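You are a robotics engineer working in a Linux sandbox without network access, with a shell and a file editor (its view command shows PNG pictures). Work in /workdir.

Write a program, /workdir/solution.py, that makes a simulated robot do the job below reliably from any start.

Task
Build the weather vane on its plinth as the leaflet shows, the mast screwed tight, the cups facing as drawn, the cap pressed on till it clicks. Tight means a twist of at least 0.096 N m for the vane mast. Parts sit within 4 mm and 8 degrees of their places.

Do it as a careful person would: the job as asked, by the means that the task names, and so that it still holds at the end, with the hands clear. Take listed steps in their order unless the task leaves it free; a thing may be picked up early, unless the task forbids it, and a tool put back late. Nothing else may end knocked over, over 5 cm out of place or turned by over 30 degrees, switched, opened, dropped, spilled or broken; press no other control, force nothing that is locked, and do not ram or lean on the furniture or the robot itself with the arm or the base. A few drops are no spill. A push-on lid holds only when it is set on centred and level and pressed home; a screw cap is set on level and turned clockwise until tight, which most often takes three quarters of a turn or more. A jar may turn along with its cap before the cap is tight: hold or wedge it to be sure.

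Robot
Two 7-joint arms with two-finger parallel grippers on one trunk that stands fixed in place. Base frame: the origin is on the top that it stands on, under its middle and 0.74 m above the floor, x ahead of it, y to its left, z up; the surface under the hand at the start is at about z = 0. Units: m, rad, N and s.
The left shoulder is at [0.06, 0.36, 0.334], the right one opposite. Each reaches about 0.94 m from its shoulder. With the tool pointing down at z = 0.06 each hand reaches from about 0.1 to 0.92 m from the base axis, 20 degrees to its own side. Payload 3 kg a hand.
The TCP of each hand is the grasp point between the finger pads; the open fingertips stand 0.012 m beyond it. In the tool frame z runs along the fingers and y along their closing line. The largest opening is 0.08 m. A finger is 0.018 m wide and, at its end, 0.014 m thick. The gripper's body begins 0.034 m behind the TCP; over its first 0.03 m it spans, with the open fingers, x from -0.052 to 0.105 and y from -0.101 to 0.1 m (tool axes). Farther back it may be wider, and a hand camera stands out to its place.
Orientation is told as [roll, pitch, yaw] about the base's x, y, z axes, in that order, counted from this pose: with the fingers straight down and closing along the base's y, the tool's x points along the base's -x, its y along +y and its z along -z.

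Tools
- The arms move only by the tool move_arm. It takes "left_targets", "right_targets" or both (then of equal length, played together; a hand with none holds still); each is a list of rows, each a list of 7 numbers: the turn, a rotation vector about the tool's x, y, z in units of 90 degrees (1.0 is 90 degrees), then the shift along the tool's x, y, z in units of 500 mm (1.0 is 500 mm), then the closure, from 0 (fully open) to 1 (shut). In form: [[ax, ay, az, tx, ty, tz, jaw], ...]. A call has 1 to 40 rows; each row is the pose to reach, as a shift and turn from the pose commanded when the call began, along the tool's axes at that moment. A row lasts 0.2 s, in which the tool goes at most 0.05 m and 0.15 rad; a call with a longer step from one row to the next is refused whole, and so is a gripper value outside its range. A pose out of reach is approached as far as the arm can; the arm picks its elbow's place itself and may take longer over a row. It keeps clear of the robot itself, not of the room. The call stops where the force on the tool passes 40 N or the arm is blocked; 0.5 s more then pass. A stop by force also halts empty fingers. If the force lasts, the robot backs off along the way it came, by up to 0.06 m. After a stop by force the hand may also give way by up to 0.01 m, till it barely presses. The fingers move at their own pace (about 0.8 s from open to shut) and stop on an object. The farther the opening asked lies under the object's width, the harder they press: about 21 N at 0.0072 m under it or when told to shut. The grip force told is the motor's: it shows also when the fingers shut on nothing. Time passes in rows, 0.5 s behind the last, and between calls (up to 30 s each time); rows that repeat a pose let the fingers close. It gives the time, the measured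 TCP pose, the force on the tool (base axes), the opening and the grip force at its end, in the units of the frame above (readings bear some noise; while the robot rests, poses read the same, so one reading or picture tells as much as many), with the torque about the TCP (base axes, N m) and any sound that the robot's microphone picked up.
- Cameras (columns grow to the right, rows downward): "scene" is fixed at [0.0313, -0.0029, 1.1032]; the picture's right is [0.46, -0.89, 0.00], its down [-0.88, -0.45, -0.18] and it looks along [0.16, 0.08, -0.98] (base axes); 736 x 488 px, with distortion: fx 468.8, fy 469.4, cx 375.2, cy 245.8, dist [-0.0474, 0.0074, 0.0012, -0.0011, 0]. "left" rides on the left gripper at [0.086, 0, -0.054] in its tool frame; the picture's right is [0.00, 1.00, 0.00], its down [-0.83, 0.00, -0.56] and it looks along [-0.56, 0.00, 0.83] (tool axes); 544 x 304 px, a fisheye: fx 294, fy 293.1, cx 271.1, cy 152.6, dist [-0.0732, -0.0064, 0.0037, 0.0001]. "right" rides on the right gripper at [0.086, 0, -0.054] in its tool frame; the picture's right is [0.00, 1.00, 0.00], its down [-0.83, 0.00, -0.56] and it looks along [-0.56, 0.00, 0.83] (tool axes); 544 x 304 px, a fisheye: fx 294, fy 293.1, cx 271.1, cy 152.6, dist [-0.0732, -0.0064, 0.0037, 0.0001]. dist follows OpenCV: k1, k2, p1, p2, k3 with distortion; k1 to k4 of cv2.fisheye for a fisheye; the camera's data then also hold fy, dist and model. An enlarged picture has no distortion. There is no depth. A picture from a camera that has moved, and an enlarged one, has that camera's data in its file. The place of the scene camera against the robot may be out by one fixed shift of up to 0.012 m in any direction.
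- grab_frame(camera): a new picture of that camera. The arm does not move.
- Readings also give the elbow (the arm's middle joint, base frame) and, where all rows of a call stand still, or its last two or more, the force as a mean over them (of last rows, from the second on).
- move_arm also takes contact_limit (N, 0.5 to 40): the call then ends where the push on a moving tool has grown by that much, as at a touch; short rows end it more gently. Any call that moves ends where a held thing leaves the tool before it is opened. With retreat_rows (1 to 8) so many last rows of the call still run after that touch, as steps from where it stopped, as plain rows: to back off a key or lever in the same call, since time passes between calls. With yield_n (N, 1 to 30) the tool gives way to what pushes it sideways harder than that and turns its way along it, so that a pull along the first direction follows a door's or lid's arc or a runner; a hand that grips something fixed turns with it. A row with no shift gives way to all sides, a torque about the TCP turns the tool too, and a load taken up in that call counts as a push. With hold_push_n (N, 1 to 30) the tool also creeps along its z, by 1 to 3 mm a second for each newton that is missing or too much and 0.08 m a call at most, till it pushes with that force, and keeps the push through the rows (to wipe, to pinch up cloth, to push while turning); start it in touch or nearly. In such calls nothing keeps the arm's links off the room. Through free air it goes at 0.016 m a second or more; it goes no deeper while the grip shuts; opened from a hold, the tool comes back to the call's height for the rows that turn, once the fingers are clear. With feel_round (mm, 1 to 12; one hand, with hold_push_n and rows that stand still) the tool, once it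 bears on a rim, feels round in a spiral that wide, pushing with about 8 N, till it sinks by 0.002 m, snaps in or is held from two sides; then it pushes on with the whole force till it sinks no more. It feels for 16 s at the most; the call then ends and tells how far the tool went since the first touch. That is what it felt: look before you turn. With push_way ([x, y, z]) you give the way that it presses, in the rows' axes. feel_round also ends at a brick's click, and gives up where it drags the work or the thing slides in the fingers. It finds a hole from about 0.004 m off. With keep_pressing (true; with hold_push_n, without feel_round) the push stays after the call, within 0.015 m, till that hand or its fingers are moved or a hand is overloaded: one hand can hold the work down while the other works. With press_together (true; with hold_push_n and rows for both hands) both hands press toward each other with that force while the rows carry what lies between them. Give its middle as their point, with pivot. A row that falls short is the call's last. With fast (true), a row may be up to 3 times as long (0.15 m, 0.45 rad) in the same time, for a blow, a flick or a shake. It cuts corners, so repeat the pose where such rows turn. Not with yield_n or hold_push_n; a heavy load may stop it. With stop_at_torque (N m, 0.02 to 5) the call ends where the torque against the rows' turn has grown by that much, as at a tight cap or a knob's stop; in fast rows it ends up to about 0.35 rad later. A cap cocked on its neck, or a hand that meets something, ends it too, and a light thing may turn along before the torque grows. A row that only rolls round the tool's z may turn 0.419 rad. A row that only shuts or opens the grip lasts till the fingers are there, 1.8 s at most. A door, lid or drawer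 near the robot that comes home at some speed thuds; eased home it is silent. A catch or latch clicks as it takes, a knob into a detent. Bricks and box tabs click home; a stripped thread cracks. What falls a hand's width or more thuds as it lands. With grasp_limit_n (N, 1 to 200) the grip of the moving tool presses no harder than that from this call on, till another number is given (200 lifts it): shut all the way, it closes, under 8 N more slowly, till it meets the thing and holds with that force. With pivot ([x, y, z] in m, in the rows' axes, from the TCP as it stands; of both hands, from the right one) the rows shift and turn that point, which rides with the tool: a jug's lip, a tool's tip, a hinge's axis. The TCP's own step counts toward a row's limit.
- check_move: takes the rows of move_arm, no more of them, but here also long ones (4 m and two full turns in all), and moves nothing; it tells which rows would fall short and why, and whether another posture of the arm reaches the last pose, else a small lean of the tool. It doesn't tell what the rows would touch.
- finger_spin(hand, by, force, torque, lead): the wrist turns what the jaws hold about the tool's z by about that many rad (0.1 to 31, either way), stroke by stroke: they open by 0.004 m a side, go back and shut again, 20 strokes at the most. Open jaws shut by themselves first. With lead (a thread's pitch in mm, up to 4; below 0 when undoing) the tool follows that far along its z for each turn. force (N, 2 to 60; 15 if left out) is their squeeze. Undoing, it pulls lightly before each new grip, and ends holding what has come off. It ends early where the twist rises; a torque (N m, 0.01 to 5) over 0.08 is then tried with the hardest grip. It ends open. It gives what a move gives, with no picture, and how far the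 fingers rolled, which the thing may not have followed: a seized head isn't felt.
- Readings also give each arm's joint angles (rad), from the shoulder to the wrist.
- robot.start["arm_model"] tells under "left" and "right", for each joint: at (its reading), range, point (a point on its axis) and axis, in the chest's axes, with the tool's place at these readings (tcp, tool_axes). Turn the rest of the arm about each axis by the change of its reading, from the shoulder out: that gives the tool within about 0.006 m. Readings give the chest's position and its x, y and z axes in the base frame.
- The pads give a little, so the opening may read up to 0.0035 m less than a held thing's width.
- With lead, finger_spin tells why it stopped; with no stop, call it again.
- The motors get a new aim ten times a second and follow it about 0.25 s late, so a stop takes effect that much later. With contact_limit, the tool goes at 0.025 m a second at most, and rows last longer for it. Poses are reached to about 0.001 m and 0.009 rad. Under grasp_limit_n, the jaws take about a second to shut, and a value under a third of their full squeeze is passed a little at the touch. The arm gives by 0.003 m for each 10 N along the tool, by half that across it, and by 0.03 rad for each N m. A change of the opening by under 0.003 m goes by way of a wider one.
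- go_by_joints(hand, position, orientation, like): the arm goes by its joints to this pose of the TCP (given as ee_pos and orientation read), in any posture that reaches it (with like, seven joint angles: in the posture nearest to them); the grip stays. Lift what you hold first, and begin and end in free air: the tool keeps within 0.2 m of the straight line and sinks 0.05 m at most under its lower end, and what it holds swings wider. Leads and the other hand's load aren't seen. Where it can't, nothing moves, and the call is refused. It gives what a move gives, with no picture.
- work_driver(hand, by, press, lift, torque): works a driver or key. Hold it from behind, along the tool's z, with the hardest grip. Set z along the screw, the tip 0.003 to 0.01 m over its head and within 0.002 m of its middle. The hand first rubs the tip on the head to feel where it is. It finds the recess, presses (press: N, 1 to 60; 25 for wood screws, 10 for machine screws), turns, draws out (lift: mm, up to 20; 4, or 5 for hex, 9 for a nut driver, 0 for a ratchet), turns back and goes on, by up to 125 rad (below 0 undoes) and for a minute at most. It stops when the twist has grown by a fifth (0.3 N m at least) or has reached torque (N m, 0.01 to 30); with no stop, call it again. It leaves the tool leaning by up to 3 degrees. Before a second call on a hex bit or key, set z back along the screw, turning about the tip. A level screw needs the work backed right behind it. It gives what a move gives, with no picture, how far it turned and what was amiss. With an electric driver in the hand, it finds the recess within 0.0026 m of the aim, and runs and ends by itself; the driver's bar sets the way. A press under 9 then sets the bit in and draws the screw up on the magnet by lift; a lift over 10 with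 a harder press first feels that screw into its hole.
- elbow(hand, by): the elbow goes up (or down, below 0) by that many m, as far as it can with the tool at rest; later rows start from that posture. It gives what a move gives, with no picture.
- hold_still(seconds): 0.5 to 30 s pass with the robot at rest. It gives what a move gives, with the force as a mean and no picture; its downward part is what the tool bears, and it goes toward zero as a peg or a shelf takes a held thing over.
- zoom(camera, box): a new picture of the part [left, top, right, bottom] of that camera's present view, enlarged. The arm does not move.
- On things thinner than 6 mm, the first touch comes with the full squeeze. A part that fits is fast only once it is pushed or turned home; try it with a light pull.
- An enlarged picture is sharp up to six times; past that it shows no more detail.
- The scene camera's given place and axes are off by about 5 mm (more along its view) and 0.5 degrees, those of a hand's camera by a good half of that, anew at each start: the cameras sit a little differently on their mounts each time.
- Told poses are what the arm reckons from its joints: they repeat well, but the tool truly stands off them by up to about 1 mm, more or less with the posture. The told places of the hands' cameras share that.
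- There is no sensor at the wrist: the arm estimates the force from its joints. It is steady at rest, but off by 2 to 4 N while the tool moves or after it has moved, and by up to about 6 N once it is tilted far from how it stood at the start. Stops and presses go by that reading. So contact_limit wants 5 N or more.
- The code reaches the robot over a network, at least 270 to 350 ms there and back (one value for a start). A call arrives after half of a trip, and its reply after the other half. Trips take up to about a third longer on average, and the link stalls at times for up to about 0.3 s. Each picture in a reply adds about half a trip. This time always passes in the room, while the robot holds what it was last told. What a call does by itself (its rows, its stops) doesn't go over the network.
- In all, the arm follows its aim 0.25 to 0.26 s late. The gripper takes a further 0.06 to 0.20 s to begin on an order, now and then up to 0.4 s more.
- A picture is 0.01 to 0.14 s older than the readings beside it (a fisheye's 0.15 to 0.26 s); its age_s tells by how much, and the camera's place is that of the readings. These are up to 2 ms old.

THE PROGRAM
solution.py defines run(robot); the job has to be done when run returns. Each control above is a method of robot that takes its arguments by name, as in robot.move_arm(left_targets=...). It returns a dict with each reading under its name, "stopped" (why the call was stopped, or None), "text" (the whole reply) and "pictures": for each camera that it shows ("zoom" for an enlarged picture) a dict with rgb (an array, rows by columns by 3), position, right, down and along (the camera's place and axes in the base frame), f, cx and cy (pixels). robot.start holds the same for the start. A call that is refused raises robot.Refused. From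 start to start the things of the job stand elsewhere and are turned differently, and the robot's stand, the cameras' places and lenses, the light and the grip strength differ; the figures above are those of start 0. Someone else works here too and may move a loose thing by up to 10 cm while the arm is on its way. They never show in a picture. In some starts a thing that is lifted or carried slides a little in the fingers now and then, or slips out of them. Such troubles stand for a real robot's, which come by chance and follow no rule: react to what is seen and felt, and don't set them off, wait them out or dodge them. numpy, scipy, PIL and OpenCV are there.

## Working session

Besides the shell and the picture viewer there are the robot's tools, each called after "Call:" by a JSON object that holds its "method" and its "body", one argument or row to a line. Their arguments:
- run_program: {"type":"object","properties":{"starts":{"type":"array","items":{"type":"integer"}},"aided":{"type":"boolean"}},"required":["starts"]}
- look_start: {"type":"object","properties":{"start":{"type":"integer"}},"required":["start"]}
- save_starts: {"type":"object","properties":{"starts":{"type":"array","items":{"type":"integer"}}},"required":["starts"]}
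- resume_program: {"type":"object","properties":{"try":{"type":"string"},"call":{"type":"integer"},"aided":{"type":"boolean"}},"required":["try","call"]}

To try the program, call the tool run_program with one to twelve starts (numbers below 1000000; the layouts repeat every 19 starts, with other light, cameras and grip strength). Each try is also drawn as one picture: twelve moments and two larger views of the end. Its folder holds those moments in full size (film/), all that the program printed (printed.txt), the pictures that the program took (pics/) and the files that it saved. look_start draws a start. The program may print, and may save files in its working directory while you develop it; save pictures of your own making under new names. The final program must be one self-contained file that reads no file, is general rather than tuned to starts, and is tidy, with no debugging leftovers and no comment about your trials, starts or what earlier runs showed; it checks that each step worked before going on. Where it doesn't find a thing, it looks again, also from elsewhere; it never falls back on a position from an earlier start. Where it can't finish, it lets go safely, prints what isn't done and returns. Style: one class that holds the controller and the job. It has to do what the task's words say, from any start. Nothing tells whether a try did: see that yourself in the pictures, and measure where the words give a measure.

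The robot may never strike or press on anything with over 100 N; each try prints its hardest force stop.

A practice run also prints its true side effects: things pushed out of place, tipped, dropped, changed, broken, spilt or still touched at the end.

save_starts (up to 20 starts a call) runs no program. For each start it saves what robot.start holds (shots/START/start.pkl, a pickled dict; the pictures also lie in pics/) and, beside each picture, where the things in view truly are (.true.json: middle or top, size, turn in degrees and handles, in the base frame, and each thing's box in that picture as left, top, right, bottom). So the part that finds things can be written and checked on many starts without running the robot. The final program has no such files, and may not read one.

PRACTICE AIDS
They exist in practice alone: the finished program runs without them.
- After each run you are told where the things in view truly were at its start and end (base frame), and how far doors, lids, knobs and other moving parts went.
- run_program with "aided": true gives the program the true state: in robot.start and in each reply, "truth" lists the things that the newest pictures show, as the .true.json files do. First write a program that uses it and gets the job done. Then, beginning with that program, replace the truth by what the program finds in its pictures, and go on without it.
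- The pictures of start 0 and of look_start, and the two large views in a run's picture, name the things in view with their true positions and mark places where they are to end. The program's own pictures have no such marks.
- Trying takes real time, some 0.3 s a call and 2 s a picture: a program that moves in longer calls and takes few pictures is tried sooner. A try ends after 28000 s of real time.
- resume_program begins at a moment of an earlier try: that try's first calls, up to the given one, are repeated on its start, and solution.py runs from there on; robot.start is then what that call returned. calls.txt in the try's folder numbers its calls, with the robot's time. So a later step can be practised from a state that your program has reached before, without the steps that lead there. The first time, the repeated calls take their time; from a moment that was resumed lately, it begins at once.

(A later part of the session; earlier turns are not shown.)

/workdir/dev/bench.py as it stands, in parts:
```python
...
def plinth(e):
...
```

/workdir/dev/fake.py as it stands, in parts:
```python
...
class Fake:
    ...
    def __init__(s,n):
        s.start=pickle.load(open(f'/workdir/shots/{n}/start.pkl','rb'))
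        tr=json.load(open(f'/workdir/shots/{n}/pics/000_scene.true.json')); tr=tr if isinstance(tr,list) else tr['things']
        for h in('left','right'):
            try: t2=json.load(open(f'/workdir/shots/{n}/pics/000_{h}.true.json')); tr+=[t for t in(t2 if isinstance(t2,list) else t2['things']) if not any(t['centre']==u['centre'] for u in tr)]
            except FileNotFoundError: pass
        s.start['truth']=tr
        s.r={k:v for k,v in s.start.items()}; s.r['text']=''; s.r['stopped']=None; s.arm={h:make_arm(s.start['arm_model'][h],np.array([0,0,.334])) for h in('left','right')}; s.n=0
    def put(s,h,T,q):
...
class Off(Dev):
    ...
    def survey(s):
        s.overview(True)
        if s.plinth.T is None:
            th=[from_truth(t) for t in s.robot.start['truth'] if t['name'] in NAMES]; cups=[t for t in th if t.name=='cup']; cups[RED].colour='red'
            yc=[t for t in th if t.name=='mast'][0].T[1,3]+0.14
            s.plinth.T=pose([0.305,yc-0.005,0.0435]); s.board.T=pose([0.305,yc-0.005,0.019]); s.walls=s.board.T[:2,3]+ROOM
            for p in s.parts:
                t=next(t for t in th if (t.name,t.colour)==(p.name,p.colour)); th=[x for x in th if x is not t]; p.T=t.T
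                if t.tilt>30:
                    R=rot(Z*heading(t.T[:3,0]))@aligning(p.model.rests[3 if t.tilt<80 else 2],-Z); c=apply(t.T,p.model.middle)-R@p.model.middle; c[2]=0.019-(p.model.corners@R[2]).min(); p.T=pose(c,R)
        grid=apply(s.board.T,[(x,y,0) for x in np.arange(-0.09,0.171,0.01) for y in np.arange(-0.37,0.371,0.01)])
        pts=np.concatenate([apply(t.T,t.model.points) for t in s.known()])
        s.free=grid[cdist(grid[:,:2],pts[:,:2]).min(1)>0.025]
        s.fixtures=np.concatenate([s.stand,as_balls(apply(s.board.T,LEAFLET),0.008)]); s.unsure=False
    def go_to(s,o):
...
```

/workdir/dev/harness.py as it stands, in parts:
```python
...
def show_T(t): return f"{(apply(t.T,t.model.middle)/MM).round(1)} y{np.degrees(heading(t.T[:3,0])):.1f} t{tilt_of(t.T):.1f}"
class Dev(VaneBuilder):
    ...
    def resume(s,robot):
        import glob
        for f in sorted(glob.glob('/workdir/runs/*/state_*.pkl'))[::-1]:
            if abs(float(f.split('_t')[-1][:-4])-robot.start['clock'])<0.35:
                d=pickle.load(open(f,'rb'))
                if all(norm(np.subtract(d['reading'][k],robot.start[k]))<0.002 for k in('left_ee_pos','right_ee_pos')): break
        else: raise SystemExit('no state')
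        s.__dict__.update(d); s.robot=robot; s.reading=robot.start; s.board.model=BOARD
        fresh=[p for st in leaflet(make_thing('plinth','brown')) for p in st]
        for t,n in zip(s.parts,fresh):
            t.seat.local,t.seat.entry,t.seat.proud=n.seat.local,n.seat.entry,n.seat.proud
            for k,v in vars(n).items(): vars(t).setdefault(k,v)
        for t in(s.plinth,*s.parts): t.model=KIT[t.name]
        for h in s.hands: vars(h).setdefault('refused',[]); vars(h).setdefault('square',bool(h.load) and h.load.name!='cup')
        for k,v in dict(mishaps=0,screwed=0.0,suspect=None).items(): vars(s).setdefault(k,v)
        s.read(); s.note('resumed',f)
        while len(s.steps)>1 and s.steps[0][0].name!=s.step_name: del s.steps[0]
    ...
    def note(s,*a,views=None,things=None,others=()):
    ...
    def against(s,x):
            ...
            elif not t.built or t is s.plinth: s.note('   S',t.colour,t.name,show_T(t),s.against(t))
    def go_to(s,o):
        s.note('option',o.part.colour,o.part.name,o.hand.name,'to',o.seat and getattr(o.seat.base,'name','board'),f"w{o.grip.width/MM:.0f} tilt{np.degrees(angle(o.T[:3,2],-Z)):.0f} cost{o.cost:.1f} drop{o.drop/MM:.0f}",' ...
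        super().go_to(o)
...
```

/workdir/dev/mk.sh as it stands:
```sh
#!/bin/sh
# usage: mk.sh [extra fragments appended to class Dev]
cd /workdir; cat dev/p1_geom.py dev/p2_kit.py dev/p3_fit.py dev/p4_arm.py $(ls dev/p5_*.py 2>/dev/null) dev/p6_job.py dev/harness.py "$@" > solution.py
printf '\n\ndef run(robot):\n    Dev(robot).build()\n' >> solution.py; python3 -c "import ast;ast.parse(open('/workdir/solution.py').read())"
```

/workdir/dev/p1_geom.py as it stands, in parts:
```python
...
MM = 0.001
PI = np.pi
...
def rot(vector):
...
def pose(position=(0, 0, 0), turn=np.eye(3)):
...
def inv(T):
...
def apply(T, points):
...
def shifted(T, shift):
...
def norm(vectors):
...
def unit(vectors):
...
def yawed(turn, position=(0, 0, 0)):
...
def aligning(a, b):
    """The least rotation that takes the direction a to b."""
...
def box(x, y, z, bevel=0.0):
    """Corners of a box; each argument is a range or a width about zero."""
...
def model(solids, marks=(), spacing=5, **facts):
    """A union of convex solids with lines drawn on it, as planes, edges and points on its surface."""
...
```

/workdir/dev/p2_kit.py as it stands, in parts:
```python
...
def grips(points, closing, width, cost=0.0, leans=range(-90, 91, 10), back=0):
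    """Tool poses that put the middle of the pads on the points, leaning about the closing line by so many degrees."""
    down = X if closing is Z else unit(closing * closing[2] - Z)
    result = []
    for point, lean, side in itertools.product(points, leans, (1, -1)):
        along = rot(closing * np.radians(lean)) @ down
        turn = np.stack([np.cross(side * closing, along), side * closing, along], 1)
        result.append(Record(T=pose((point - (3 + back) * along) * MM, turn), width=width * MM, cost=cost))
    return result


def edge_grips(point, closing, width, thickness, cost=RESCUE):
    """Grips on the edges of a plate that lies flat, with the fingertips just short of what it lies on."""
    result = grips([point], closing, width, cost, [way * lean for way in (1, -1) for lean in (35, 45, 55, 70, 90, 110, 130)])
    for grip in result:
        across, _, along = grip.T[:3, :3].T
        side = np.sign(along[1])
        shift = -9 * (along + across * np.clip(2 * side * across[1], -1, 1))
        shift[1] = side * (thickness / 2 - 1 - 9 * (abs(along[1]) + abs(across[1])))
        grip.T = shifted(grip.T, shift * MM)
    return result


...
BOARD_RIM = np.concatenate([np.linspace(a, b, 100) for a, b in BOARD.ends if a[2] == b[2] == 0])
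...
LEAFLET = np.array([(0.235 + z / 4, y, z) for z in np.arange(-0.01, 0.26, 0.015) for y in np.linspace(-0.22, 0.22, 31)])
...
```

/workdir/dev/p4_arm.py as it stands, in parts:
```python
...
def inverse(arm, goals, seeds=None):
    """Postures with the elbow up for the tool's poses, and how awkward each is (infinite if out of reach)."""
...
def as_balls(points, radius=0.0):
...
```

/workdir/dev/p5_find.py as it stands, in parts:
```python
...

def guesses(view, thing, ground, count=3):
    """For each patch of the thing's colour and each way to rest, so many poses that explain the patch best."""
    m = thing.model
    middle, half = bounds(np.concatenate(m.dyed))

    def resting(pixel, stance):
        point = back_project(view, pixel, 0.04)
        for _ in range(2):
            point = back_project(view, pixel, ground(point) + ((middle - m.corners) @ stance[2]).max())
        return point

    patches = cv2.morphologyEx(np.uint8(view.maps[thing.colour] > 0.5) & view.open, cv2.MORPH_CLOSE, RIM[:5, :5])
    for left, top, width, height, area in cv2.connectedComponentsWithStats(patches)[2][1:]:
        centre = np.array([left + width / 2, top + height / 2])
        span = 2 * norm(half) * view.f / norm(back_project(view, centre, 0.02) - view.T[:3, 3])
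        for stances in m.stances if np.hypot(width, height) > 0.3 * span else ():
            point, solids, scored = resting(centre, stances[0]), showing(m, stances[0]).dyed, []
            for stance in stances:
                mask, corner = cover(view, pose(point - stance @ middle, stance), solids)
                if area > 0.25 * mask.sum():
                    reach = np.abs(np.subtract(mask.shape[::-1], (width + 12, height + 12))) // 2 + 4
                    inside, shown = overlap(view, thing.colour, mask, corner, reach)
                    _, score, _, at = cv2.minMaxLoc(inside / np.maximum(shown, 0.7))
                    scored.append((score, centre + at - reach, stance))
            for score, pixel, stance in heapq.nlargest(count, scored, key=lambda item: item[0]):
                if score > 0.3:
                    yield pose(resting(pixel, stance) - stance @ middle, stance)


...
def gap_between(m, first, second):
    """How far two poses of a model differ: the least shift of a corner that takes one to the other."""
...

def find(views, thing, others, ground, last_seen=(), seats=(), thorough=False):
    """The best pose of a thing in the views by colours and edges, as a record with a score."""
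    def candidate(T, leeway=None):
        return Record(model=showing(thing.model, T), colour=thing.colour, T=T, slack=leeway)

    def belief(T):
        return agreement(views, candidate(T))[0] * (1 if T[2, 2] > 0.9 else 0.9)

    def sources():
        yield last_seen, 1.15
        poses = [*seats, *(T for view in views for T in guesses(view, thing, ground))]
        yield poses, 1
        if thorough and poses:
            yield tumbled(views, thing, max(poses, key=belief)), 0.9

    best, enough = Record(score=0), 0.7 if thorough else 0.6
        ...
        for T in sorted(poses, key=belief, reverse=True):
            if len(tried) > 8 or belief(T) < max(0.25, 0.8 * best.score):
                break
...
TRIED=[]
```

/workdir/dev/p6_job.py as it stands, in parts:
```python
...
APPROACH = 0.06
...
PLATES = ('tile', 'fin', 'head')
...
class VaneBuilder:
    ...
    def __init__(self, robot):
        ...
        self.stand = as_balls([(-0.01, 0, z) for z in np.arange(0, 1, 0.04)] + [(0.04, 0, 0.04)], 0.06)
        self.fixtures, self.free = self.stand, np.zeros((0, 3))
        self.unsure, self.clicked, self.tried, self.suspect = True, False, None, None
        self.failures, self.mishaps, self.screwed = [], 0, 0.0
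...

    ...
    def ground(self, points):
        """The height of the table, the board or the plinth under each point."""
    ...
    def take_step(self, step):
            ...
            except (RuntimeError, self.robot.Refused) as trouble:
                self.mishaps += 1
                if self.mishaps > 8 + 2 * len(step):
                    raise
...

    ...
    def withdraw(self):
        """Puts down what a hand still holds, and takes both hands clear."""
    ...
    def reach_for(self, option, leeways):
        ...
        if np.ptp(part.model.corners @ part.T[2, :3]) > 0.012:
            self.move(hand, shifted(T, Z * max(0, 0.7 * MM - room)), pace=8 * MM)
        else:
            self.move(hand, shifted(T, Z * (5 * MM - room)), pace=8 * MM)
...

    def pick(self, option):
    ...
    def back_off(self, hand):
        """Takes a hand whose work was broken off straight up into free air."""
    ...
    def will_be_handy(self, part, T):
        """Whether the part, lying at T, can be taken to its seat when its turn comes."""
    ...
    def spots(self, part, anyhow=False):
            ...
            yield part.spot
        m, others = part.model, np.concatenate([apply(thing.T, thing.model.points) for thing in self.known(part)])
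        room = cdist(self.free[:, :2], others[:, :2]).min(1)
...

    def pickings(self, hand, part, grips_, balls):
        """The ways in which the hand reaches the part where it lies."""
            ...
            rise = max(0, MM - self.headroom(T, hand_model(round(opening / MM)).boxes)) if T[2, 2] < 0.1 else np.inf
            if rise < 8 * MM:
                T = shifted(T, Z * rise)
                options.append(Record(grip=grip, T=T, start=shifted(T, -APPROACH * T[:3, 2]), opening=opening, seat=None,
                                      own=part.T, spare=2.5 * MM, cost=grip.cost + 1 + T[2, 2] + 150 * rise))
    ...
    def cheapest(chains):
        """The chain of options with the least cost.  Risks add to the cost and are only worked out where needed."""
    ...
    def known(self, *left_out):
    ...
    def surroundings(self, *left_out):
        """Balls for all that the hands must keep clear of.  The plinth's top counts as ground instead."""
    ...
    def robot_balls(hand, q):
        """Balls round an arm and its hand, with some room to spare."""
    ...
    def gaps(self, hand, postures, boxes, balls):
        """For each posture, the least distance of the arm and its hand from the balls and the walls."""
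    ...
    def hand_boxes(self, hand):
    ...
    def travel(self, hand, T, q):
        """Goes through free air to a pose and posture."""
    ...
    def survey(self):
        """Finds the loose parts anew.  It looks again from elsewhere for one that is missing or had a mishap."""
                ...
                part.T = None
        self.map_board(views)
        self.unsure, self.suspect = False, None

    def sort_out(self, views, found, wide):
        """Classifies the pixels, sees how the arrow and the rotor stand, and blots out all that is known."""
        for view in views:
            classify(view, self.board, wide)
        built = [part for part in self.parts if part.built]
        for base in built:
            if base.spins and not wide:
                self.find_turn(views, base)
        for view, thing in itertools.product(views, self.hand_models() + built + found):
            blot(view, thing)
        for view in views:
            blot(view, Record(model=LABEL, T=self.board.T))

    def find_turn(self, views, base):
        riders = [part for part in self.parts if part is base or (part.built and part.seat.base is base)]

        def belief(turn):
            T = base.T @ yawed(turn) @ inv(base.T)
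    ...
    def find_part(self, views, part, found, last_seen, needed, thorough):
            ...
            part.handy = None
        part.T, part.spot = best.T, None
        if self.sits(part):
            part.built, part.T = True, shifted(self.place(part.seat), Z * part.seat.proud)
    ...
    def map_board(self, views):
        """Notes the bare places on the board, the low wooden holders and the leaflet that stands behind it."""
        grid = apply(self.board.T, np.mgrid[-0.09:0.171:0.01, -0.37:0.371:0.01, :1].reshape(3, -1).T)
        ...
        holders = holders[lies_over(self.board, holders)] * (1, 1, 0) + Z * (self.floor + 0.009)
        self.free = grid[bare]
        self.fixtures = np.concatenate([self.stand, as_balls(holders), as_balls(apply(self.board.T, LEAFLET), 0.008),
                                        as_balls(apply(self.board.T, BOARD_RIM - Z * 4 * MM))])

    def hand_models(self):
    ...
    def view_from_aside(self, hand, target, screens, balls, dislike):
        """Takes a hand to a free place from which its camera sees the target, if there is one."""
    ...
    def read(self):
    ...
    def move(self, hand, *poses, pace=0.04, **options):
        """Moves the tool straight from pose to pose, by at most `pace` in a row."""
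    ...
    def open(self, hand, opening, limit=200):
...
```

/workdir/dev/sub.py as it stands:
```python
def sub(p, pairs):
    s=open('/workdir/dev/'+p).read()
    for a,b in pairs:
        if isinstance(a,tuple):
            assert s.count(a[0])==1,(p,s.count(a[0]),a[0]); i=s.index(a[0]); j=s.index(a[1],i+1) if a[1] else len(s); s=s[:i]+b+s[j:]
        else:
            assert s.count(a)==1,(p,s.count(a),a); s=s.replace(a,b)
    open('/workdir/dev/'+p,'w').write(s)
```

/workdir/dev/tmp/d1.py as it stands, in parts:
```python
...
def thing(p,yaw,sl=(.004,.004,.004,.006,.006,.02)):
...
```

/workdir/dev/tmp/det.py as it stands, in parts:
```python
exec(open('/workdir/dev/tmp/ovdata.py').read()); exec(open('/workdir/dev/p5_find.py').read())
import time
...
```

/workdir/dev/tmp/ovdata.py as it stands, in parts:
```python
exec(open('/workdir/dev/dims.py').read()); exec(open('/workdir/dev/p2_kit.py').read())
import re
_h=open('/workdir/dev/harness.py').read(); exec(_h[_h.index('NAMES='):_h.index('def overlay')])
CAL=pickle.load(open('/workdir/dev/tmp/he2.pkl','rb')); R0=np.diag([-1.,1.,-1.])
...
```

```bash
cd /workdir && python3 - <<'EOF'
exec(open('/workdir/dev/sub.py').read())
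sub('p2_kit.py',[("result.append(Record(T=pose((point - (3 + back) * along) * MM, turn), width=width * MM, cost=cost))",
 "result.append(Record(T=pose((point - (3 + back) * along) * MM, turn), width=width * MM, cost=cost, flat=False))"),
 ("        grip.T = shifted(grip.T, shift * MM)\n","        grip.T, grip.flat = shifted(grip.T, shift * MM), True\n")])
sub('p5_find.py',[("< 110)","< 170)"),
 ("def find(views, thing, others, ground, last_seen=(), seats=(), thorough=False):","def find(views, thing, others, ground, last_seen=(), seats=(), thorough=False, count=3):"),
 ("guesses(view, thing, ground))]","guesses(view, thing, ground, count))]"),
 ("def guesses(view, thing, ground, count=3):","def guesses(view, thing, ground, count):"),
 ("len(tried) > 8 or","len(tried) >= count ** 2 or")])
sub('p6_job.py',[
("        self.fixtures, self.free = self.stand, np.zeros((0, 3))\n","        self.fixtures, self.free, self.pins = self.stand, np.zeros((0, 3)), None\n"),
("                self.mishaps += 1\n","                self.mishaps += 1 if self.tried else 3\n"),
("            self.move(hand, shifted(T, Z * max(0, 0.7 * MM - room)), pace=8 * MM)\n",
 "            self.move(hand, shifted(T, Z * max(0, 0.7 * MM - room)), pace=8 * MM)\n"
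 "            if norm((hand.T - hand.aim)[:3, 3]) > 4 * MM:\n"
 "                raise RuntimeError(f'the fingers met something by the {part.name}')\n"),
(("        m, others = part.model, np.concatenate([apply(thing.T","    def pickings("),
'''        m, things = part.model, np.concatenate([apply(thing.T, thing.model.points) for thing in self.known(part)])
        others = np.concatenate([things, self.fixtures[:, :3]])[:, :2]
        merit = (cdist(self.free[:, :2], things[:, :2]).min(1).clip(max=m.radius + 0.06)
                 + 0.6 * cdist(self.free[:, :2], others).min(1).clip(max=m.radius + 0.025)
                 + 0.7 * norm(self.free - self.plinth.T[:3, 3]).clip(max=0.26)
                 - 0.1 * norm(self.free - part.T[:3, 3]) + self.random.normal(0, 0.008, len(self.free)))
        rests = itertools.cycle(rest for rest in m.rests if rest[2] < min(0.9, 0.2 - part.T[2, 2]))
        for k, rest in zip(np.argsort(-merit)[:40], rests):
            turn = rot(Z * self.random.uniform(-PI, PI)) @ aligning(rest, -Z)
            T = pose(self.free[k] - turn @ m.middle - Z * ((m.corners - m.middle) @ turn[2]).min(), turn)
            if cdist(apply(T, m.points)[:, :2], others).min() > 0.01 and (anyhow or self.will_be_handy(part, T)):
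                yield Record(base=self.board, local=inv(self.board.T) @ T, entry=0.02)

'''),
("            if rise < 8 * MM:\n                T = shifted(T, Z * rise)\n                options.append(Record(grip=grip, T=T, start=shifted(T, -APPROACH",
 "            if rise < 8 * MM and (abs(part.T[2, 1]) > 0.9 or not grip.flat):\n                T = shifted(T, Z * rise)\n                options.append(Record(grip=grip, T=T, start=shifted(T, -APPROACH"),
("        self.map_board(views)\n        self.unsure, self.suspect = False, None\n",
'''        self.map_board(views)
        for part in found:
            if part.doubtful and not part.built:
                self.look_closer(part, [other for other in found if other is not part])
        self.unsure, self.suspect = False, None

    def look_closer(self, part, found):
        """Finds how a part lies from nearby and from two sides, trying every way in which it can rest."""
        target, views = apply(part.T, part.model.middle), []
        hand = max(self.hands, key=lambda hand: hand.side * target[1])
        for _ in range(2):
            last = unit((target - (hand.T @ hand.mount)[:3, 3]) * (1, 1, 0))
            self.view_from_aside(hand, target, self.known(part), [self.robot_balls(hand.other, hand.other.q)],
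                                 lambda sights: 4 * (sights @ last) ** 2 + 6 * (sights[:, 2] + 0.6) ** 2)
            views.append(self.look(hand, target, part.model.radius + 0.08))
            self.sort_out(views[-1:], found, wide=True)
        best = find(views, part, self.known(part) + self.hand_models(), self.ground, [part.T], thorough=True, count=24)
        if best.score > 0.35 and norm(apply(best.T, part.model.middle) - target) < part.model.radius:
            part.T, part.handy = best.T, None
'''),
("        part.T, part.spot = best.T, None\n","        part.T, part.spot, part.doubtful = best.T, None, thorough and best.score < 0.75\n"),
('"""Notes the bare places on the board, the low wooden holders and the leaflet that stands behind it."""',
 '"""Notes the bare places on the board, its low wooden holders and pins, and the leaflet behind it."""'),
("        self.free = grid[bare]\n        self.fixtures = np.concatenate([self.stand, as_balls(holders), as_balls(apply(self.board.T, LEAFLET), 0.008),\n",
 "        if self.pins is None:  # a part with a bore is laid out on a pin\n"
 "            places = [part.T[:3, 3] for part in self.known(self.plinth) if not part.model.peg]\n"
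 "            self.pins = as_balls(np.reshape(places, (-1, 3)) + Z * 0.009, 3 * MM)\n"
 "        self.free = grid[bare]\n        self.fixtures = np.concatenate([self.stand, self.pins, as_balls(holders),\n                                        as_balls(apply(self.board.T, LEAFLET), 0.008),\n"),
])
sub('harness.py',[("dict(mishaps=0,screwed=0.0,suspect=None)","dict(mishaps=0,screwed=0.0,suspect=None,pins=np.zeros((0,4)))"),
("    def go_to(s,o):","""    def look_closer(s,part,found):
        s.closer=[]; T=part.T; c=time.process_time(); TRIED.clear(); super().look_closer(part,found); vs,s.closer=s.closer,None
        s.note('   CLOSER',part.colour,part.name,show_T(part),f'moved {gap_between(part.model,T,part.T)/MM:.0f} score {max([t.score for t in TRIED],default=0):.2f} n{len(TRIED)} cpu{time.process_time()-c:.0f}',s.against(part),views=vs,things=[part])
    closer=None
    def look(s,*a):
        v=super().look(*a)
        if s.closer is not None: s.closer.append(v)
        return v
    def go_to(s,o):""")])
sub('fake.py',[("        s.start['truth']=tr\n","        if n==6: tr.append(dict(name='wind cup',centre=[0.241,-0.487,0.024],yaw=-178.0,tilt=168))\n        s.start['truth']=tr\n"),
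("aligning(p.model.rests[3 if t.tilt<80 else 2],-Z)","aligning(p.model.rests[3 if t.tilt<80 else 2 if t.tilt<100 else 5],-Z)@yawed(PI*0)[:3,:3]"),
("c[2]=0.019-(p","c[2]=s.ground(c)-(p"),
("        s.fixtures=np.concatenate([s.stand,as_balls(apply(s.board.T,LEAFLET),0.008)]); s.unsure=False",
"""        if s.pins is None: s.pins=as_balls(np.array([p.T[:3,3] for p in s.parts if not p.model.peg])+Z*0.009,3*MM)
        yc=s.board.T[1,3]+0.005; hs=[box(30,30,(9,9))+(245,yc/MM+y,19) for y in(-150,-225,-300,-375)]+[box(44,18,(9,9))+(245,yc/MM+y,19) for y in(165,215,265,315)]+[box(16,36,(9,9))+(360,yc/MM+y,19) for y in(185,305)]
        hs=np.concatenate(hs)*MM; s.free=s.free[cdist(s.free[:,:2],hs[:,:2]).min(1)>0.018]
        s.fixtures=np.concatenate([s.stand,s.pins,as_balls(hs),as_balls(apply(s.board.T,LEAFLET),0.008),as_balls(apply(s.board.T,BOARD_RIM-Z*4*MM))]); s.unsure=False""")])
EOF
(OMP_NUM_THREADS=1 timeout 500 python3 dev/fake.py 6 16 > dev/tmp/f1.txt 2>&1 &) ; OMP_NUM_THREADS=1 timeout 500 python3 dev/fake.py 12 13 > dev/tmp/f2.txt 2>&1; sleep 30; cat dev/tmp/f1.txt | cut -c1-120; grep -E "board|END|again|\?\?" dev/tmp/f2.txt | cut -c1-120
```

```text
start 6
  mast  wood   r w6 tilt 0 c0.1 ->plinth tilt 0 c0.1 drop0 t18 j5 cpu23
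  mast  wood   r w6 tilt 0 c0.1   mast  wood   l w20 tilt 60 c1.5   cap   black  l w18 tilt 0 c0.6 ->board  tilt 0 c0.8 
  tile  red    l w6 tilt 50 c0.5 ->plinth tilt 50 c0.5 drop0 t134 j23 cpu62
  cup   white  r w36 tilt 48 c0.7 ->board  tilt 30 c0.9 drop0 t167 j27 cpu66
  tile  green  l w6 tilt 40 c0.4 ->plinth tilt 40 c0.7 drop0 t192 j31 cpu68
  tile  blue   l w6 tilt 40 c0.5 ->plinth tilt 40 c0.6 drop0 t225 j37 cpu72
  tile  yellow l w6 tilt 40 c0.4 ->plinth tilt 40 c0.7 drop0 t265 j45 cpu81
  bead  white  l w18 tilt 10 c0.6 ->mast   tilt 10 c1.7 drop64 t292 j49 cpu83
  shaft wood   l w24 tilt 10 c0.7 ->mast   tilt 10 c1.2 drop52 t327 j56 cpu86
  fin   blue   r w4 tilt 10 c1.3 ->shaft  tilt 10 c0.9 drop0 t358 j60 cpu89
  head  red    r w4 tilt 10 c0.5 ->shaft  tilt 10 c0.7 drop0 t390 j66 cpu90
  spacerblack  r w14 tilt 10 c0.1 ->mast   tilt 10 c0.4 drop8 t423 j73 cpu94
  cross wood   r w24 tilt 20 c0.2 ->mast   tilt 20 c0.1 drop0 t458 j79 cpu96
  cup   white  l w36 tilt 15 c0.4 ->cross  tilt 15 c0.1 drop0 t494 j86 cpu99
  cup   white  l w36 tilt 0 c0.5 ->cross  tilt 0 c0.2 drop0 t528 j91 cpu101
  cup   white  r w36 tilt 30 c1.5 ->cross  tilt 62 c1.0 drop0 t565 j98 cpu104
  cup   red    r w33 tilt 40 c1.5 ->cross  tilt 40 c0.9 drop0 t603 j104 cpu107
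  cap   black  l w18 tilt 0 c0.7 ->mast   tilt 0 c0.4 drop0 t640 j112 cpu110
  cap   black  l w0 tilt 0 c0.1 The weather vane is built.
END 6 t692 cpu113 j 118
start 16
  cup   white  r w36 tilt 15 c0.2 ->board  tilt 15 c0.3 drop0 t17 j4 cpu10
  cap   black  l w18 tilt 10 c1.1 ->board  tilt 10 c0.3 drop0 t45 j9 cpu15
  mast  wood   l w6 tilt 0 c0.1 ->plinth tilt 0 c0.1 drop0 t67 j12 cpu18
  mast  wood   l w6 tilt 0 c0.1   mast  wood   l w20 tilt 70 c0.8   tile  red    l w6 tilt 50 c0.5 ->plinth tilt 50 c0.5
  tile  green  l w6 tilt 40 c0.5 ->plinth tilt 40 c0.7 drop0 t192 j29 cpu29
  tile  blue   l w6 tilt 40 c0.5 ->plinth tilt 40 c0.6 drop0 t225 j35 cpu31
  tile  yellow l w6 tilt 40 c0.4 ->plinth tilt 40 c0.7 drop0 t267 j45 cpu36
  bead  white  l w18 tilt 10 c0.7 ->mast   tilt 10 c1.7 drop64 t295 j49 cpu38
  shaft wood   l w24 tilt 10 c0.6 ->mast   tilt 10 c1.2 drop52 t328 j54 cpu40
  fin   blue   l w4 tilt 30 c3.2 ->shaft  tilt 30 c0.3 drop0 t359 j59 cpu42
  head  red    r w4 tilt 0 c1.0 ->shaft  tilt 0 c0.6 drop0 t396 j66 cpu44
  spacerblack  r w14 tilt 0 c0.2 ->mast   tilt 0 c0.5 drop8 t432 j72 cpu46
  cross wood   r w24 tilt 10 c0.2 ->mast   tilt 10 c0.2 drop0 t463 j77 cpu47
  cup   white  r w36 tilt 15 c0.8 ->cross  tilt 15 c0.3 drop0 t501 j85 cpu50
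  cup   white  l w33 tilt 30 c1.9 ->cross  tilt 30 c0.3 drop0 t535 j90 cpu51
  cup   white  l w36 tilt 30 c1.2 ->cross  tilt 30 c0.3 drop0 t566 j94 cpu53
  cup   red    l w36 tilt 0 c0.4 ->cross  tilt 0 c0.1 drop0 t597 j99 cpu54
  cap   black  l w18 tilt 10 c0.2 ->mast   tilt 10 c0.5 drop0 t627 j105 cpu56
  cap   black  l w0 tilt 0 c0.1 The weather vane is built.
END 16 t677 cpu59 j 111
  cup   red    r w33 tilt 50 c1.4 ->board  tilt 50 c0.5 drop0 t17 j4 cpu12
  mast  wood   r w6 tilt 0 c0.1   mast  wood   l w20 tilt 60 c1.5   cap   black  r w18 tilt 10 c0.4 ->board  tilt 10 c0.
END 12 t678 cpu77 j 114
  cup   white  l w36 tilt 40 c3.6 ->board  tilt 40 c2.0 drop0 t22 j6 cpu15
  mast  wood   r w6 tilt 0 c0.1   mast  wood   l w20 tilt 60 c1.5   cap   black  r w18 tilt 30 c1.3 ->board  tilt 30 c1.
Trying again, as there is no free way for the arm.
Trying again, as there is no free way for the arm.
Trying again, as there is no free way for the arm.
  cup   white  r w36 tilt 75 c3.9 ->board  tilt 75 c3.6 drop0 t619 j109 cpu119
END 13 t739 cpu127 j 129
```

```bash
cd /workdir && sed -n '/start 13/,$p' dev/tmp/f2.txt | cut -c1-220; grep -n -B12 -A3 "TROUBLE" /tmp/log.txt | cut -c1-170 | head -60
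```

```text
start 13
  cup   white  l w36 tilt 40 c3.6 ->board  tilt 40 c2.0 drop0 t22 j6 cpu15
  mast  wood   r w6 tilt 0 c0.1 ->plinth tilt 0 c0.1 drop0 t48 j10 cpu18
  mast  wood   r w6 tilt 0 c0.1   mast  wood   l w20 tilt 60 c1.5   cap   black  r w18 tilt 30 c1.3 ->board  tilt 30 c1.3 drop0 t130 j20 cpu28
  tile  red    l w6 tilt 40 c0.4 ->plinth tilt 40 c0.7 drop0 t159 j25 cpu34
  tile  green  l w6 tilt 40 c0.4 ->plinth tilt 40 c0.7 drop0 t194 j32 cpu37
  tile  blue   l w6 tilt 40 c0.5 ->plinth tilt 40 c0.6 drop0 t233 j40 cpu41
  tile  yellow l w6 tilt 40 c0.4 ->plinth tilt 40 c0.7 drop0 t270 j48 cpu48
  bead  white  l w18 tilt 10 c0.6 ->mast   tilt 10 c1.7 drop64 t305 j55 cpu52
  shaft wood   l w24 tilt 10 c0.7 ->mast   tilt 10 c1.2 drop52 t341 j61 cpu54
  fin   blue   r w4 tilt 10 c1.3 ->shaft  tilt 10 c0.9 drop0 t372 j65 cpu56
  head  red    r w4 tilt 10 c0.5 ->shaft  tilt 10 c0.7 drop0 t403 j70 cpu58
  spacerblack  r w14 tilt 10 c0.1 ->mast   tilt 10 c0.4 drop8 t437 j77 cpu63
  cross wood   r w24 tilt 20 c0.2 ->mast   tilt 20 c0.1 drop0 t472 j83 cpu65
Trying again, as there is no free way for the arm.
Trying again, as there is no free way for the arm.
Trying again, as there is no free way for the arm.
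  cup   white  l w36 tilt 15 c0.9 ->cross  tilt 15 c0.4 drop0 t531 j96 cpu112
  cup   white  l w36 tilt 0 c1.0 ->cross  tilt 0 c0.1 drop0 t559 j100 cpu114
  cup   red    l w36 tilt 15 c0.4 ->cross  tilt 15 c0.2 drop0 t593 j105 cpu116
  cup   white  r w36 tilt 75 c3.9 ->board  tilt 75 c3.6 drop0 t619 j109 cpu119
  cup   white  l w33 tilt 0 c1.3 ->cross  tilt 0 c0.2 drop0 t647 j113 cpu120
  cap   black  r w18 tilt 30 c1.9 ->mast   tilt 30 c1.0 drop0 t685 j121 cpu123
  cap   black  r w0 tilt 0 c0.1 The weather vane is built.
END 13 t739 cpu127 j 129
294- 491.6     218 move r [0.19964, -0.0609, 0.10639] [0.0, 0.2618, 2.68781] F [0.0, 0.0, 0.0] op 0.036000000000000004 0.0    
295- 491.6  == advance cup call 218 load [None, 'cup'] 
296- 491.6  option white cup right to cross w36 tilt15 cost0.3 drop0 at [371. 102. 242.]
297- 494.7     219 go_b l [0.36, 0.38, 0.52] [0.0, 0.25, 0.0] F [0.0, 0.0, 0.0] op 0.08 0.1  dq 0.00  
298- 496.6     220 go_b r [0.17196, -0.07407, 0.16182] [0.0273, 0.24595, 2.6969] F [0.0, 0.0, 0.0] op 0.036000000000000004 0.0  dq 0.00  
299- 498.9     221 go_b r [0.35656, -0.02928, 0.37485] [-0.06253, 0.29583, 1.86275] F [0.0, 0.0, 0.0] op 0.036000000000000004 0.0  dq 0.00  
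300- 501.0     222 go_b r [0.371, 0.10178, 0.27589] [0.0, 0.2618, 1.5708] F [0.0, 0.0, 0.0] op 0.036000000000000004 0.0  dq 0.00  
301- 505.3     223 go_b l [0.44081, 0.26797, 0.39698] [-0.12912, -0.54415, -2.38094] F [0.0, 0.0, 0.0] op 0.08 0.1  dq 0.00  
302- 505.3  watcher left dist 0.34 way -122 down 33
303- 507.3     224 move r [0.371, 0.10178, 0.25689] [0.0, 0.2618, 1.5708] F [0.0, 0.0, 0.0] op 0.036000000000000004 0.0    
304- 509.7     225 move r [0.371, 0.10178, 0.24739] [0.0, 0.2618, 1.5708] F [0.0, 0.0, 0.0] op 0.036000000000000004 0.0    
305- 511.7     226 move r [0.371, 0.10178, 0.24039] [0.0, 0.2618, 1.5708] F [0.0, 0.0, 0.0] op 0.036000000000000004 0.0 {'contact_limit': 10}   
306: 512.9     2 499.7  !! TROUBLE there is no free way for the arm
307- 499.7  == advance cup call 225 load [None, None] unsure
308- 501.8     226 go_b l [0.31, 0.235, 0.365] [0.0, 0.3, 0.0] F [0.0, 0.0, 0.0] op 0.08 0.1  dq 0.00 cpu 13.6 
309- 503.0     227 move r [0.31, -0.245, 0.365] [0.0, 0.3, 0.0] F [0.0, 0.0, 0.0] op 0.08 0.0    
310- 504.5     228 go_b r [0.31, -0.245, 0.365] [0.0, 0.3, 0.0] F [0.0, 0.0, 0.0] op 0.08 0.0  dq 0.00  
311- 504.5  == advance cup call 228 load [None, None] 
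312- 504.5  option white cup right to None w33 tilt60 cost19.4 drop0 at [ 268. -111.   62.]
313- 505.7     229 move r [0.31, -0.245, 0.365] [0.0, 0.3, 0.0] F [0.0, 0.0, 0.0] op 0.051000000000000004 0.0    
314- 507.7     230 go_b l [0.36, 0.38, 0.52] [0.0, 0.25, 0.0] F [0.0, 0.0, 0.0] op 0.08 0.1  dq 0.00  
315: 507.7  !! TROUBLE there is no free way for the arm
316- 507.7  == advance cup call 230 load [None, None] unsure
317- 509.8     231 go_b l [0.31, 0.235, 0.365] [0.0, 0.3, 0.0] F [0.0, 0.0, 0.0] op 0.08 0.1  dq 0.00 cpu 9.8 
318- 511.0     232 move r [0.31, -0.245, 0.365] [0.0, 0.3, 0.0] F [0.0, 0.0, 0.0] op 0.08 0.0    
```

```bash
cd /workdir && cat > dev/flat.py <<'EOF'
    # ---- flat plates test (practice only)
    def build(s):
        s.step_name='mast'; s.survey()
        if any(p.name=='cup' and (p.T is None or p.T[2,3]<0.045 and p.T[1,3]<-0.43) for p in s.parts): return super().build()
        rnd=np.random.default_rng(int(abs(s.robot.start['left_ee_pos'][0])*1e4))
        yc=s.board.T[1,3]; h=s.hands[0]
        tiles=[p for p in s.parts if p.name=='tile']; fin,head=s.steps[4]
        for p,(x,y) in zip((tiles[0],tiles[3],fin,head),((0.25,0.14),(0.30,0.27),(0.40,0.10),(0.27,0.36))):
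            if rnd.random()<0.0: continue
            try:
                gs=[g for g in p.model.grips if g.cost<1 and g.width<0.01]
                o=s.cheapest([[o] for o in s.pickings(h,p,gs,s.surroundings(p))])[0]; s.pick(o)
                for k in range(30):
                    R=rot(Z*rnd.uniform(-PI,PI))@rot(X*rnd.choice([-0.6,0.6])); T=pose(np.array([x+0.03*(p.name=='tile'),yc+y,0.085])-R@p.model.middle,R)@inv(h.grasp)
                    q,c=inverse(h.arm,T)
                    if c[0]<3 and s.gaps(h,q,s.hand_boxes(h),s.surroundings(p))[0]>0.01: break
                s.travel(h,T,q[0]); h.load=None; s.open(h,0.05); s.move(h,shifted(h.aim,Z*0.08)); s.note('## INJECT flat',p.name,p.colour)
            except (RuntimeError,TypeError,s.robot.Refused) as e: s.note('## inject failed',e); h.load=None; s.back_off(h)
        for p in s.parts:
            if p.name in PLATES: p.T=None
        s.unsure=True
        for step in s.steps[:5]:
            try: s.take_step(step)
            except (RuntimeError,s.robot.Refused) as e:
                s.note('## STEP FAILED',step[0].name,e); print('FAILED',step[0].name,e)
                if step[0].name!='tile' or any(h.load for h in s.hands): break
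                lost=[p for p in step if not p.built]; s.parts=[p for p in s.parts if not any(p is l for l in lost)]
        s.withdraw()
EOF
sh dev/mk.sh dev/flat.py
```

```text
(no output)
```

Call:
{"method": "run_program", "body": {
  "starts": [44,27,29,22],
  "aided": true
}}

```text
start 44: the program ran to its end; ended at 1122 s after 549 calls; force stops 0; side effects: none; picture: runs/018_start44/film.png
truly, at the start (base frame, m): north tile middle [0.245, 0.265, 0.044], turned 0.0 degrees; east tile middle [0.245, 0.165, 0.044], turned 0.0 degrees; south tile middle [0.245, 0.315, 0.044], turned 0.0 degrees; west tile middle [0.245, 0.215, 0.044], turned 0.0 degrees; bearing bead middle [0.47, 0.07, 0.026], turned -90.0 degrees; arrow shaft middle [0.455, 0.255, 0.029], turned -90.0 degrees; arrow head middle [0.36, 0.173, 0.041], turned -90.0 degrees; tail fin middle [0.36, 0.315, 0.044], turned -90.0 degrees; spacer tube middle [0.47, 0.005, 0.04], turned -90.0 degrees; rotor cross middle [0.405, -0.295, 0.03], turned -45.0 degrees; wind cup middle [0.248, -0.328, 0.047], turned -149.0 degrees; wind cup middle [0.408, -0.122, 0.047], turned 49.0 degrees; wind cup middle [0.204, -0.197, 0.047], turned -68.0 degrees; wind cup middle [0.241, -0.487, 0.024], turned -178.0 degrees; vane mast middle [0.47, -0.14, 0.115], turned -90.0 degrees; spindle cap middle [0.47, -0.065, 0.028], turned -90.0 degrees
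truly, at the end (base frame, m): north tile middle [0.358, -0.005, 0.056], turned -91.0 degrees; east tile middle [0.305, -0.058, 0.056], turned -1.0 degrees; south tile middle [0.252, -0.004, 0.056], turned -91.0 degrees; west tile middle [0.306, 0.048, 0.056], turned -1.0 degrees; bearing bead middle [0.305, -0.005, 0.135], turned 172.0 degrees; arrow shaft middle [0.305, -0.005, 0.152], turned 90.0 degrees; arrow head middle [0.304, -0.096, 0.169], turned -91.0 degrees; tail fin middle [0.306, 0.085, 0.172], turned -90.0 degrees; spacer tube middle [0.305, -0.005, 0.183], turned -57.0 degrees; rotor cross middle [0.305, -0.005, 0.215], turned 0.0 degrees; wind cup middle [0.304, -0.071, 0.232], turned -90.0 degrees; wind cup middle [0.371, -0.006, 0.232], turned 0.0 degrees; wind cup middle [0.306, 0.061, 0.232], turned 90.0 degrees; wind cup middle [0.239, -0.004, 0.232], turned 180.0 degrees; vane mast middle [0.305, -0.005, 0.14], turned -61.0 degrees; spindle cap middle [0.305, -0.005, 0.237], turned -87.0 degrees
The weather vane is built.

start 27: the program ran to its end; ended at 1937 s after 831 calls; force stops 2, the hardest at 40 N; side effects: none; picture: runs/018_start27/film.png
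truly, at the start (base frame, m): north tile middle [0.245, 0.265, 0.044], turned 0.0 degrees; east tile middle [0.245, 0.165, 0.044], turned 0.0 degrees; south tile middle [0.245, 0.315, 0.044], turned 0.0 degrees; west tile middle [0.245, 0.215, 0.044], turned 0.0 degrees; bearing bead middle [0.47, 0.07, 0.026], turned -90.0 degrees; arrow shaft middle [0.455, 0.255, 0.029], turned -90.0 degrees; arrow head middle [0.36, 0.173, 0.041], turned -90.0 degrees; tail fin middle [0.36, 0.315, 0.044], turned -90.0 degrees; spacer tube middle [0.47, 0.005, 0.04], turned -90.0 degrees; rotor cross middle [0.405, -0.295, 0.03], turned -45.0 degrees; wind cup middle [0.209, -0.126, 0.047], turned 38.0 degrees; wind cup middle [0.421, 0.008, 0.047], turned -35.0 degrees; wind cup middle [0.416, -0.08, 0.047], turned 114.0 degrees; wind cup middle [0.209, -0.274, 0.047], turned -50.0 degrees; vane mast middle [0.47, -0.14, 0.115], turned -90.0 degrees; spindle cap middle [0.47, -0.065, 0.028], turned -90.0 degrees
truly, at the end (base frame, m): north tile middle [0.358, -0.006, 0.056], turned -90.0 degrees; east tile middle [0.305, -0.058, 0.056], turned 0.0 degrees; south tile middle [0.252, -0.005, 0.056], turned -91.0 degrees; west tile middle [0.306, 0.048, 0.056], turned 0.0 degrees; bearing bead middle [0.305, -0.005, 0.136], turned 97.0 degrees; arrow shaft middle [0.305, -0.005, 0.153], turned -90.0 degrees; arrow head middle [0.263, 0.36, 0.04], turned -93.0 degrees; tail fin middle [0.284, 0.097, 0.021], turned 178.0 degrees; spacer tube middle [0.47, 0.005, 0.04], turned -90.0 degrees; rotor cross middle [0.405, -0.295, 0.03], turned -45.0 degrees; wind cup middle [0.286, -0.316, 0.047], turned 85.0 degrees; wind cup middle [0.445, 0.346, 0.035], turned 113.0 degrees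; wind cup middle [0.416, -0.08, 0.047], turned 114.0 degrees; wind cup middle [0.407, -0.376, 0.047], turned -42.0 degrees; vane mast middle [0.305, -0.005, 0.14], turned -90.0 degrees; spindle cap middle [0.447, -0.194, 0.028], turned 98.0 degrees
Trying again, as the cup did not stay where it was put.
Trying again, as no part of it can be reached.
Trying again, as no part of it can be reached.
Trying again, as stopped in row 1 (left hand): the force on the tool passed its limit at 40 N (the readings are from after the stop); the commanded pose is now the measured one.
Trying again, as the fingers missed the fin.
Trying again, as the fin slipped out of the fingers.
Trying again, as the cup did not stay where it was put.
Trying again, as the fin slipped out of the fingers.
Trying again, as no part of it can be reached.
Trying again, as no part of it can be reached.
FAILED fin no part of it can be reached

start 29: the program ran to its end; ended at 1440 s after 605 calls; force stops 0; side effects: none; picture: runs/018_start29/film.png
truly, at the start (base frame, m): north tile middle [0.245, 0.265, 0.044], turned 0.0 degrees; east tile middle [0.245, 0.165, 0.044], turned 0.0 degrees; south tile middle [0.245, 0.315, 0.044], turned 0.0 degrees; west tile middle [0.245, 0.215, 0.044], turned 0.0 degrees; bearing bead middle [0.47, 0.07, 0.026], turned -90.0 degrees; arrow shaft middle [0.455, 0.255, 0.029], turned -90.0 degrees; arrow head middle [0.36, 0.173, 0.041], turned -90.0 degrees; tail fin middle [0.36, 0.315, 0.044], turned -90.0 degrees; spacer tube middle [0.47, 0.005, 0.04], turned -90.0 degrees; rotor cross middle [0.405, -0.295, 0.03], turned -45.0 degrees; wind cup middle [0.223, -0.338, 0.047], turned 79.0 degrees; wind cup middle [0.29, -0.111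, 0.047], turned -117.0 degrees; wind cup middle [0.356, -0.111, 0.047], turned 121.0 degrees; wind cup middle [0.21, -0.239, 0.047], turned -36.0 degrees; vane mast middle [0.47, -0.14, 0.115], turned -90.0 degrees; spindle cap middle [0.47, -0.065, 0.028], turned -90.0 degrees
truly, at the end (base frame, m): north tile middle [0.358, -0.005, 0.056], turned 90.0 degrees; east tile middle [0.305, -0.058, 0.056], turned 0.0 degrees; south tile middle [0.252, -0.005, 0.056], turned -90.0 degrees; west tile middle [0.305, 0.048, 0.056], turned 0.0 degrees; bearing bead middle [0.304, -0.005, 0.136], turned 110.0 degrees; arrow shaft middle [0.304, -0.005, 0.153], turned -94.0 degrees; arrow head middle [0.233, 0.361, 0.021], turned 79.0 degrees; tail fin middle [0.292, 0.158, 0.043], turned -87.0 degrees; spacer tube middle [0.47, 0.005, 0.04], turned -90.0 degrees; rotor cross middle [0.405, -0.295, 0.03], turned -45.0 degrees; wind cup middle [0.223, -0.338, 0.047], turned 79.0 degrees; wind cup middle [0.455, 0.325, 0.047], turned -78.0 degrees; wind cup middle [0.356, -0.111, 0.047], turned 121.0 degrees; wind cup middle [0.21, -0.239, 0.047], turned -37.0 degrees; vane mast middle [0.305, -0.005, 0.14], turned -60.0 degrees; spindle cap middle [0.343, 0.255, 0.028], turned 10.0 degrees
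Trying again, as no part of it can be reached.
Trying again, as the fingers missed the fin.
Trying again, as the fingers missed the fin.
Trying again, as the fin does not sit right.
Trying again, as no part of it can be reached.
Trying again, as no part of it can be reached.
Trying again, as no part of it can be reached.
FAILED fin no part of it can be reached

start 22: the program ran to its end; ended at 1165 s after 498 calls; force stops 0; side effects: none; picture: runs/018_start22/film.png
truly, at the start (base frame, m): north tile middle [0.245, 0.265, 0.044], turned 0.0 degrees; east tile middle [0.245, 0.165, 0.044], turned 0.0 degrees; south tile middle [0.245, 0.315, 0.044], turned 0.0 degrees; west tile middle [0.245, 0.215, 0.044], turned 0.0 degrees; bearing bead middle [0.47, 0.07, 0.026], turned -90.0 degrees; arrow shaft middle [0.455, 0.255, 0.029], turned -90.0 degrees; arrow head middle [0.36, 0.173, 0.041], turned -90.0 degrees; tail fin middle [0.36, 0.315, 0.044], turned -90.0 degrees; spacer tube middle [0.47, 0.005, 0.04], turned -90.0 degrees; rotor cross middle [0.405, -0.295, 0.03], turned -45.0 degrees; wind cup middle [0.426, -0.115, 0.047], turned 89.0 degrees; wind cup middle [0.417, 0.014, 0.047], turned -42.0 degrees; wind cup middle [0.206, -0.235, 0.047], turned -79.0 degrees; wind cup middle [0.217, -0.406, 0.047], turned 170.0 degrees; vane mast middle [0.47, -0.14, 0.115], turned -90.0 degrees; spindle cap middle [0.47, -0.065, 0.028], turned -90.0 degrees
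truly, at the end (base frame, m): north tile middle [0.358, -0.006, 0.056], turned -91.0 degrees; east tile middle [0.305, -0.058, 0.056], turned -1.0 degrees; south tile middle [0.252, -0.005, 0.056], turned -91.0 degrees; west tile middle [0.306, 0.048, 0.056], turned -1.0 degrees; bearing bead middle [0.305, -0.005, 0.135], turned -124.0 degrees; arrow shaft middle [0.305, -0.005, 0.152], turned 90.0 degrees; arrow head middle [0.305, -0.096, 0.17], turned -90.0 degrees; tail fin middle [0.305, 0.085, 0.171], turned -90.0 degrees; spacer tube middle [0.47, 0.005, 0.04], turned -90.0 degrees; rotor cross middle [0.405, -0.295, 0.03], turned -45.0 degrees; wind cup middle [0.426, -0.115, 0.047], turned 89.0 degrees; wind cup middle [0.417, 0.014, 0.047], turned -42.0 degrees; wind cup middle [0.206, -0.235, 0.047], turned -79.0 degrees; wind cup middle [0.217, -0.406, 0.047], turned 170.0 degrees; vane mast middle [0.305, -0.005, 0.14], turned -59.0 degrees; spindle cap middle [0.284, -0.295, 0.028], turned -89.0 degrees
Trying again, as the tile slipped out of the fingers.
Trying again, as the fingers missed the head.
```

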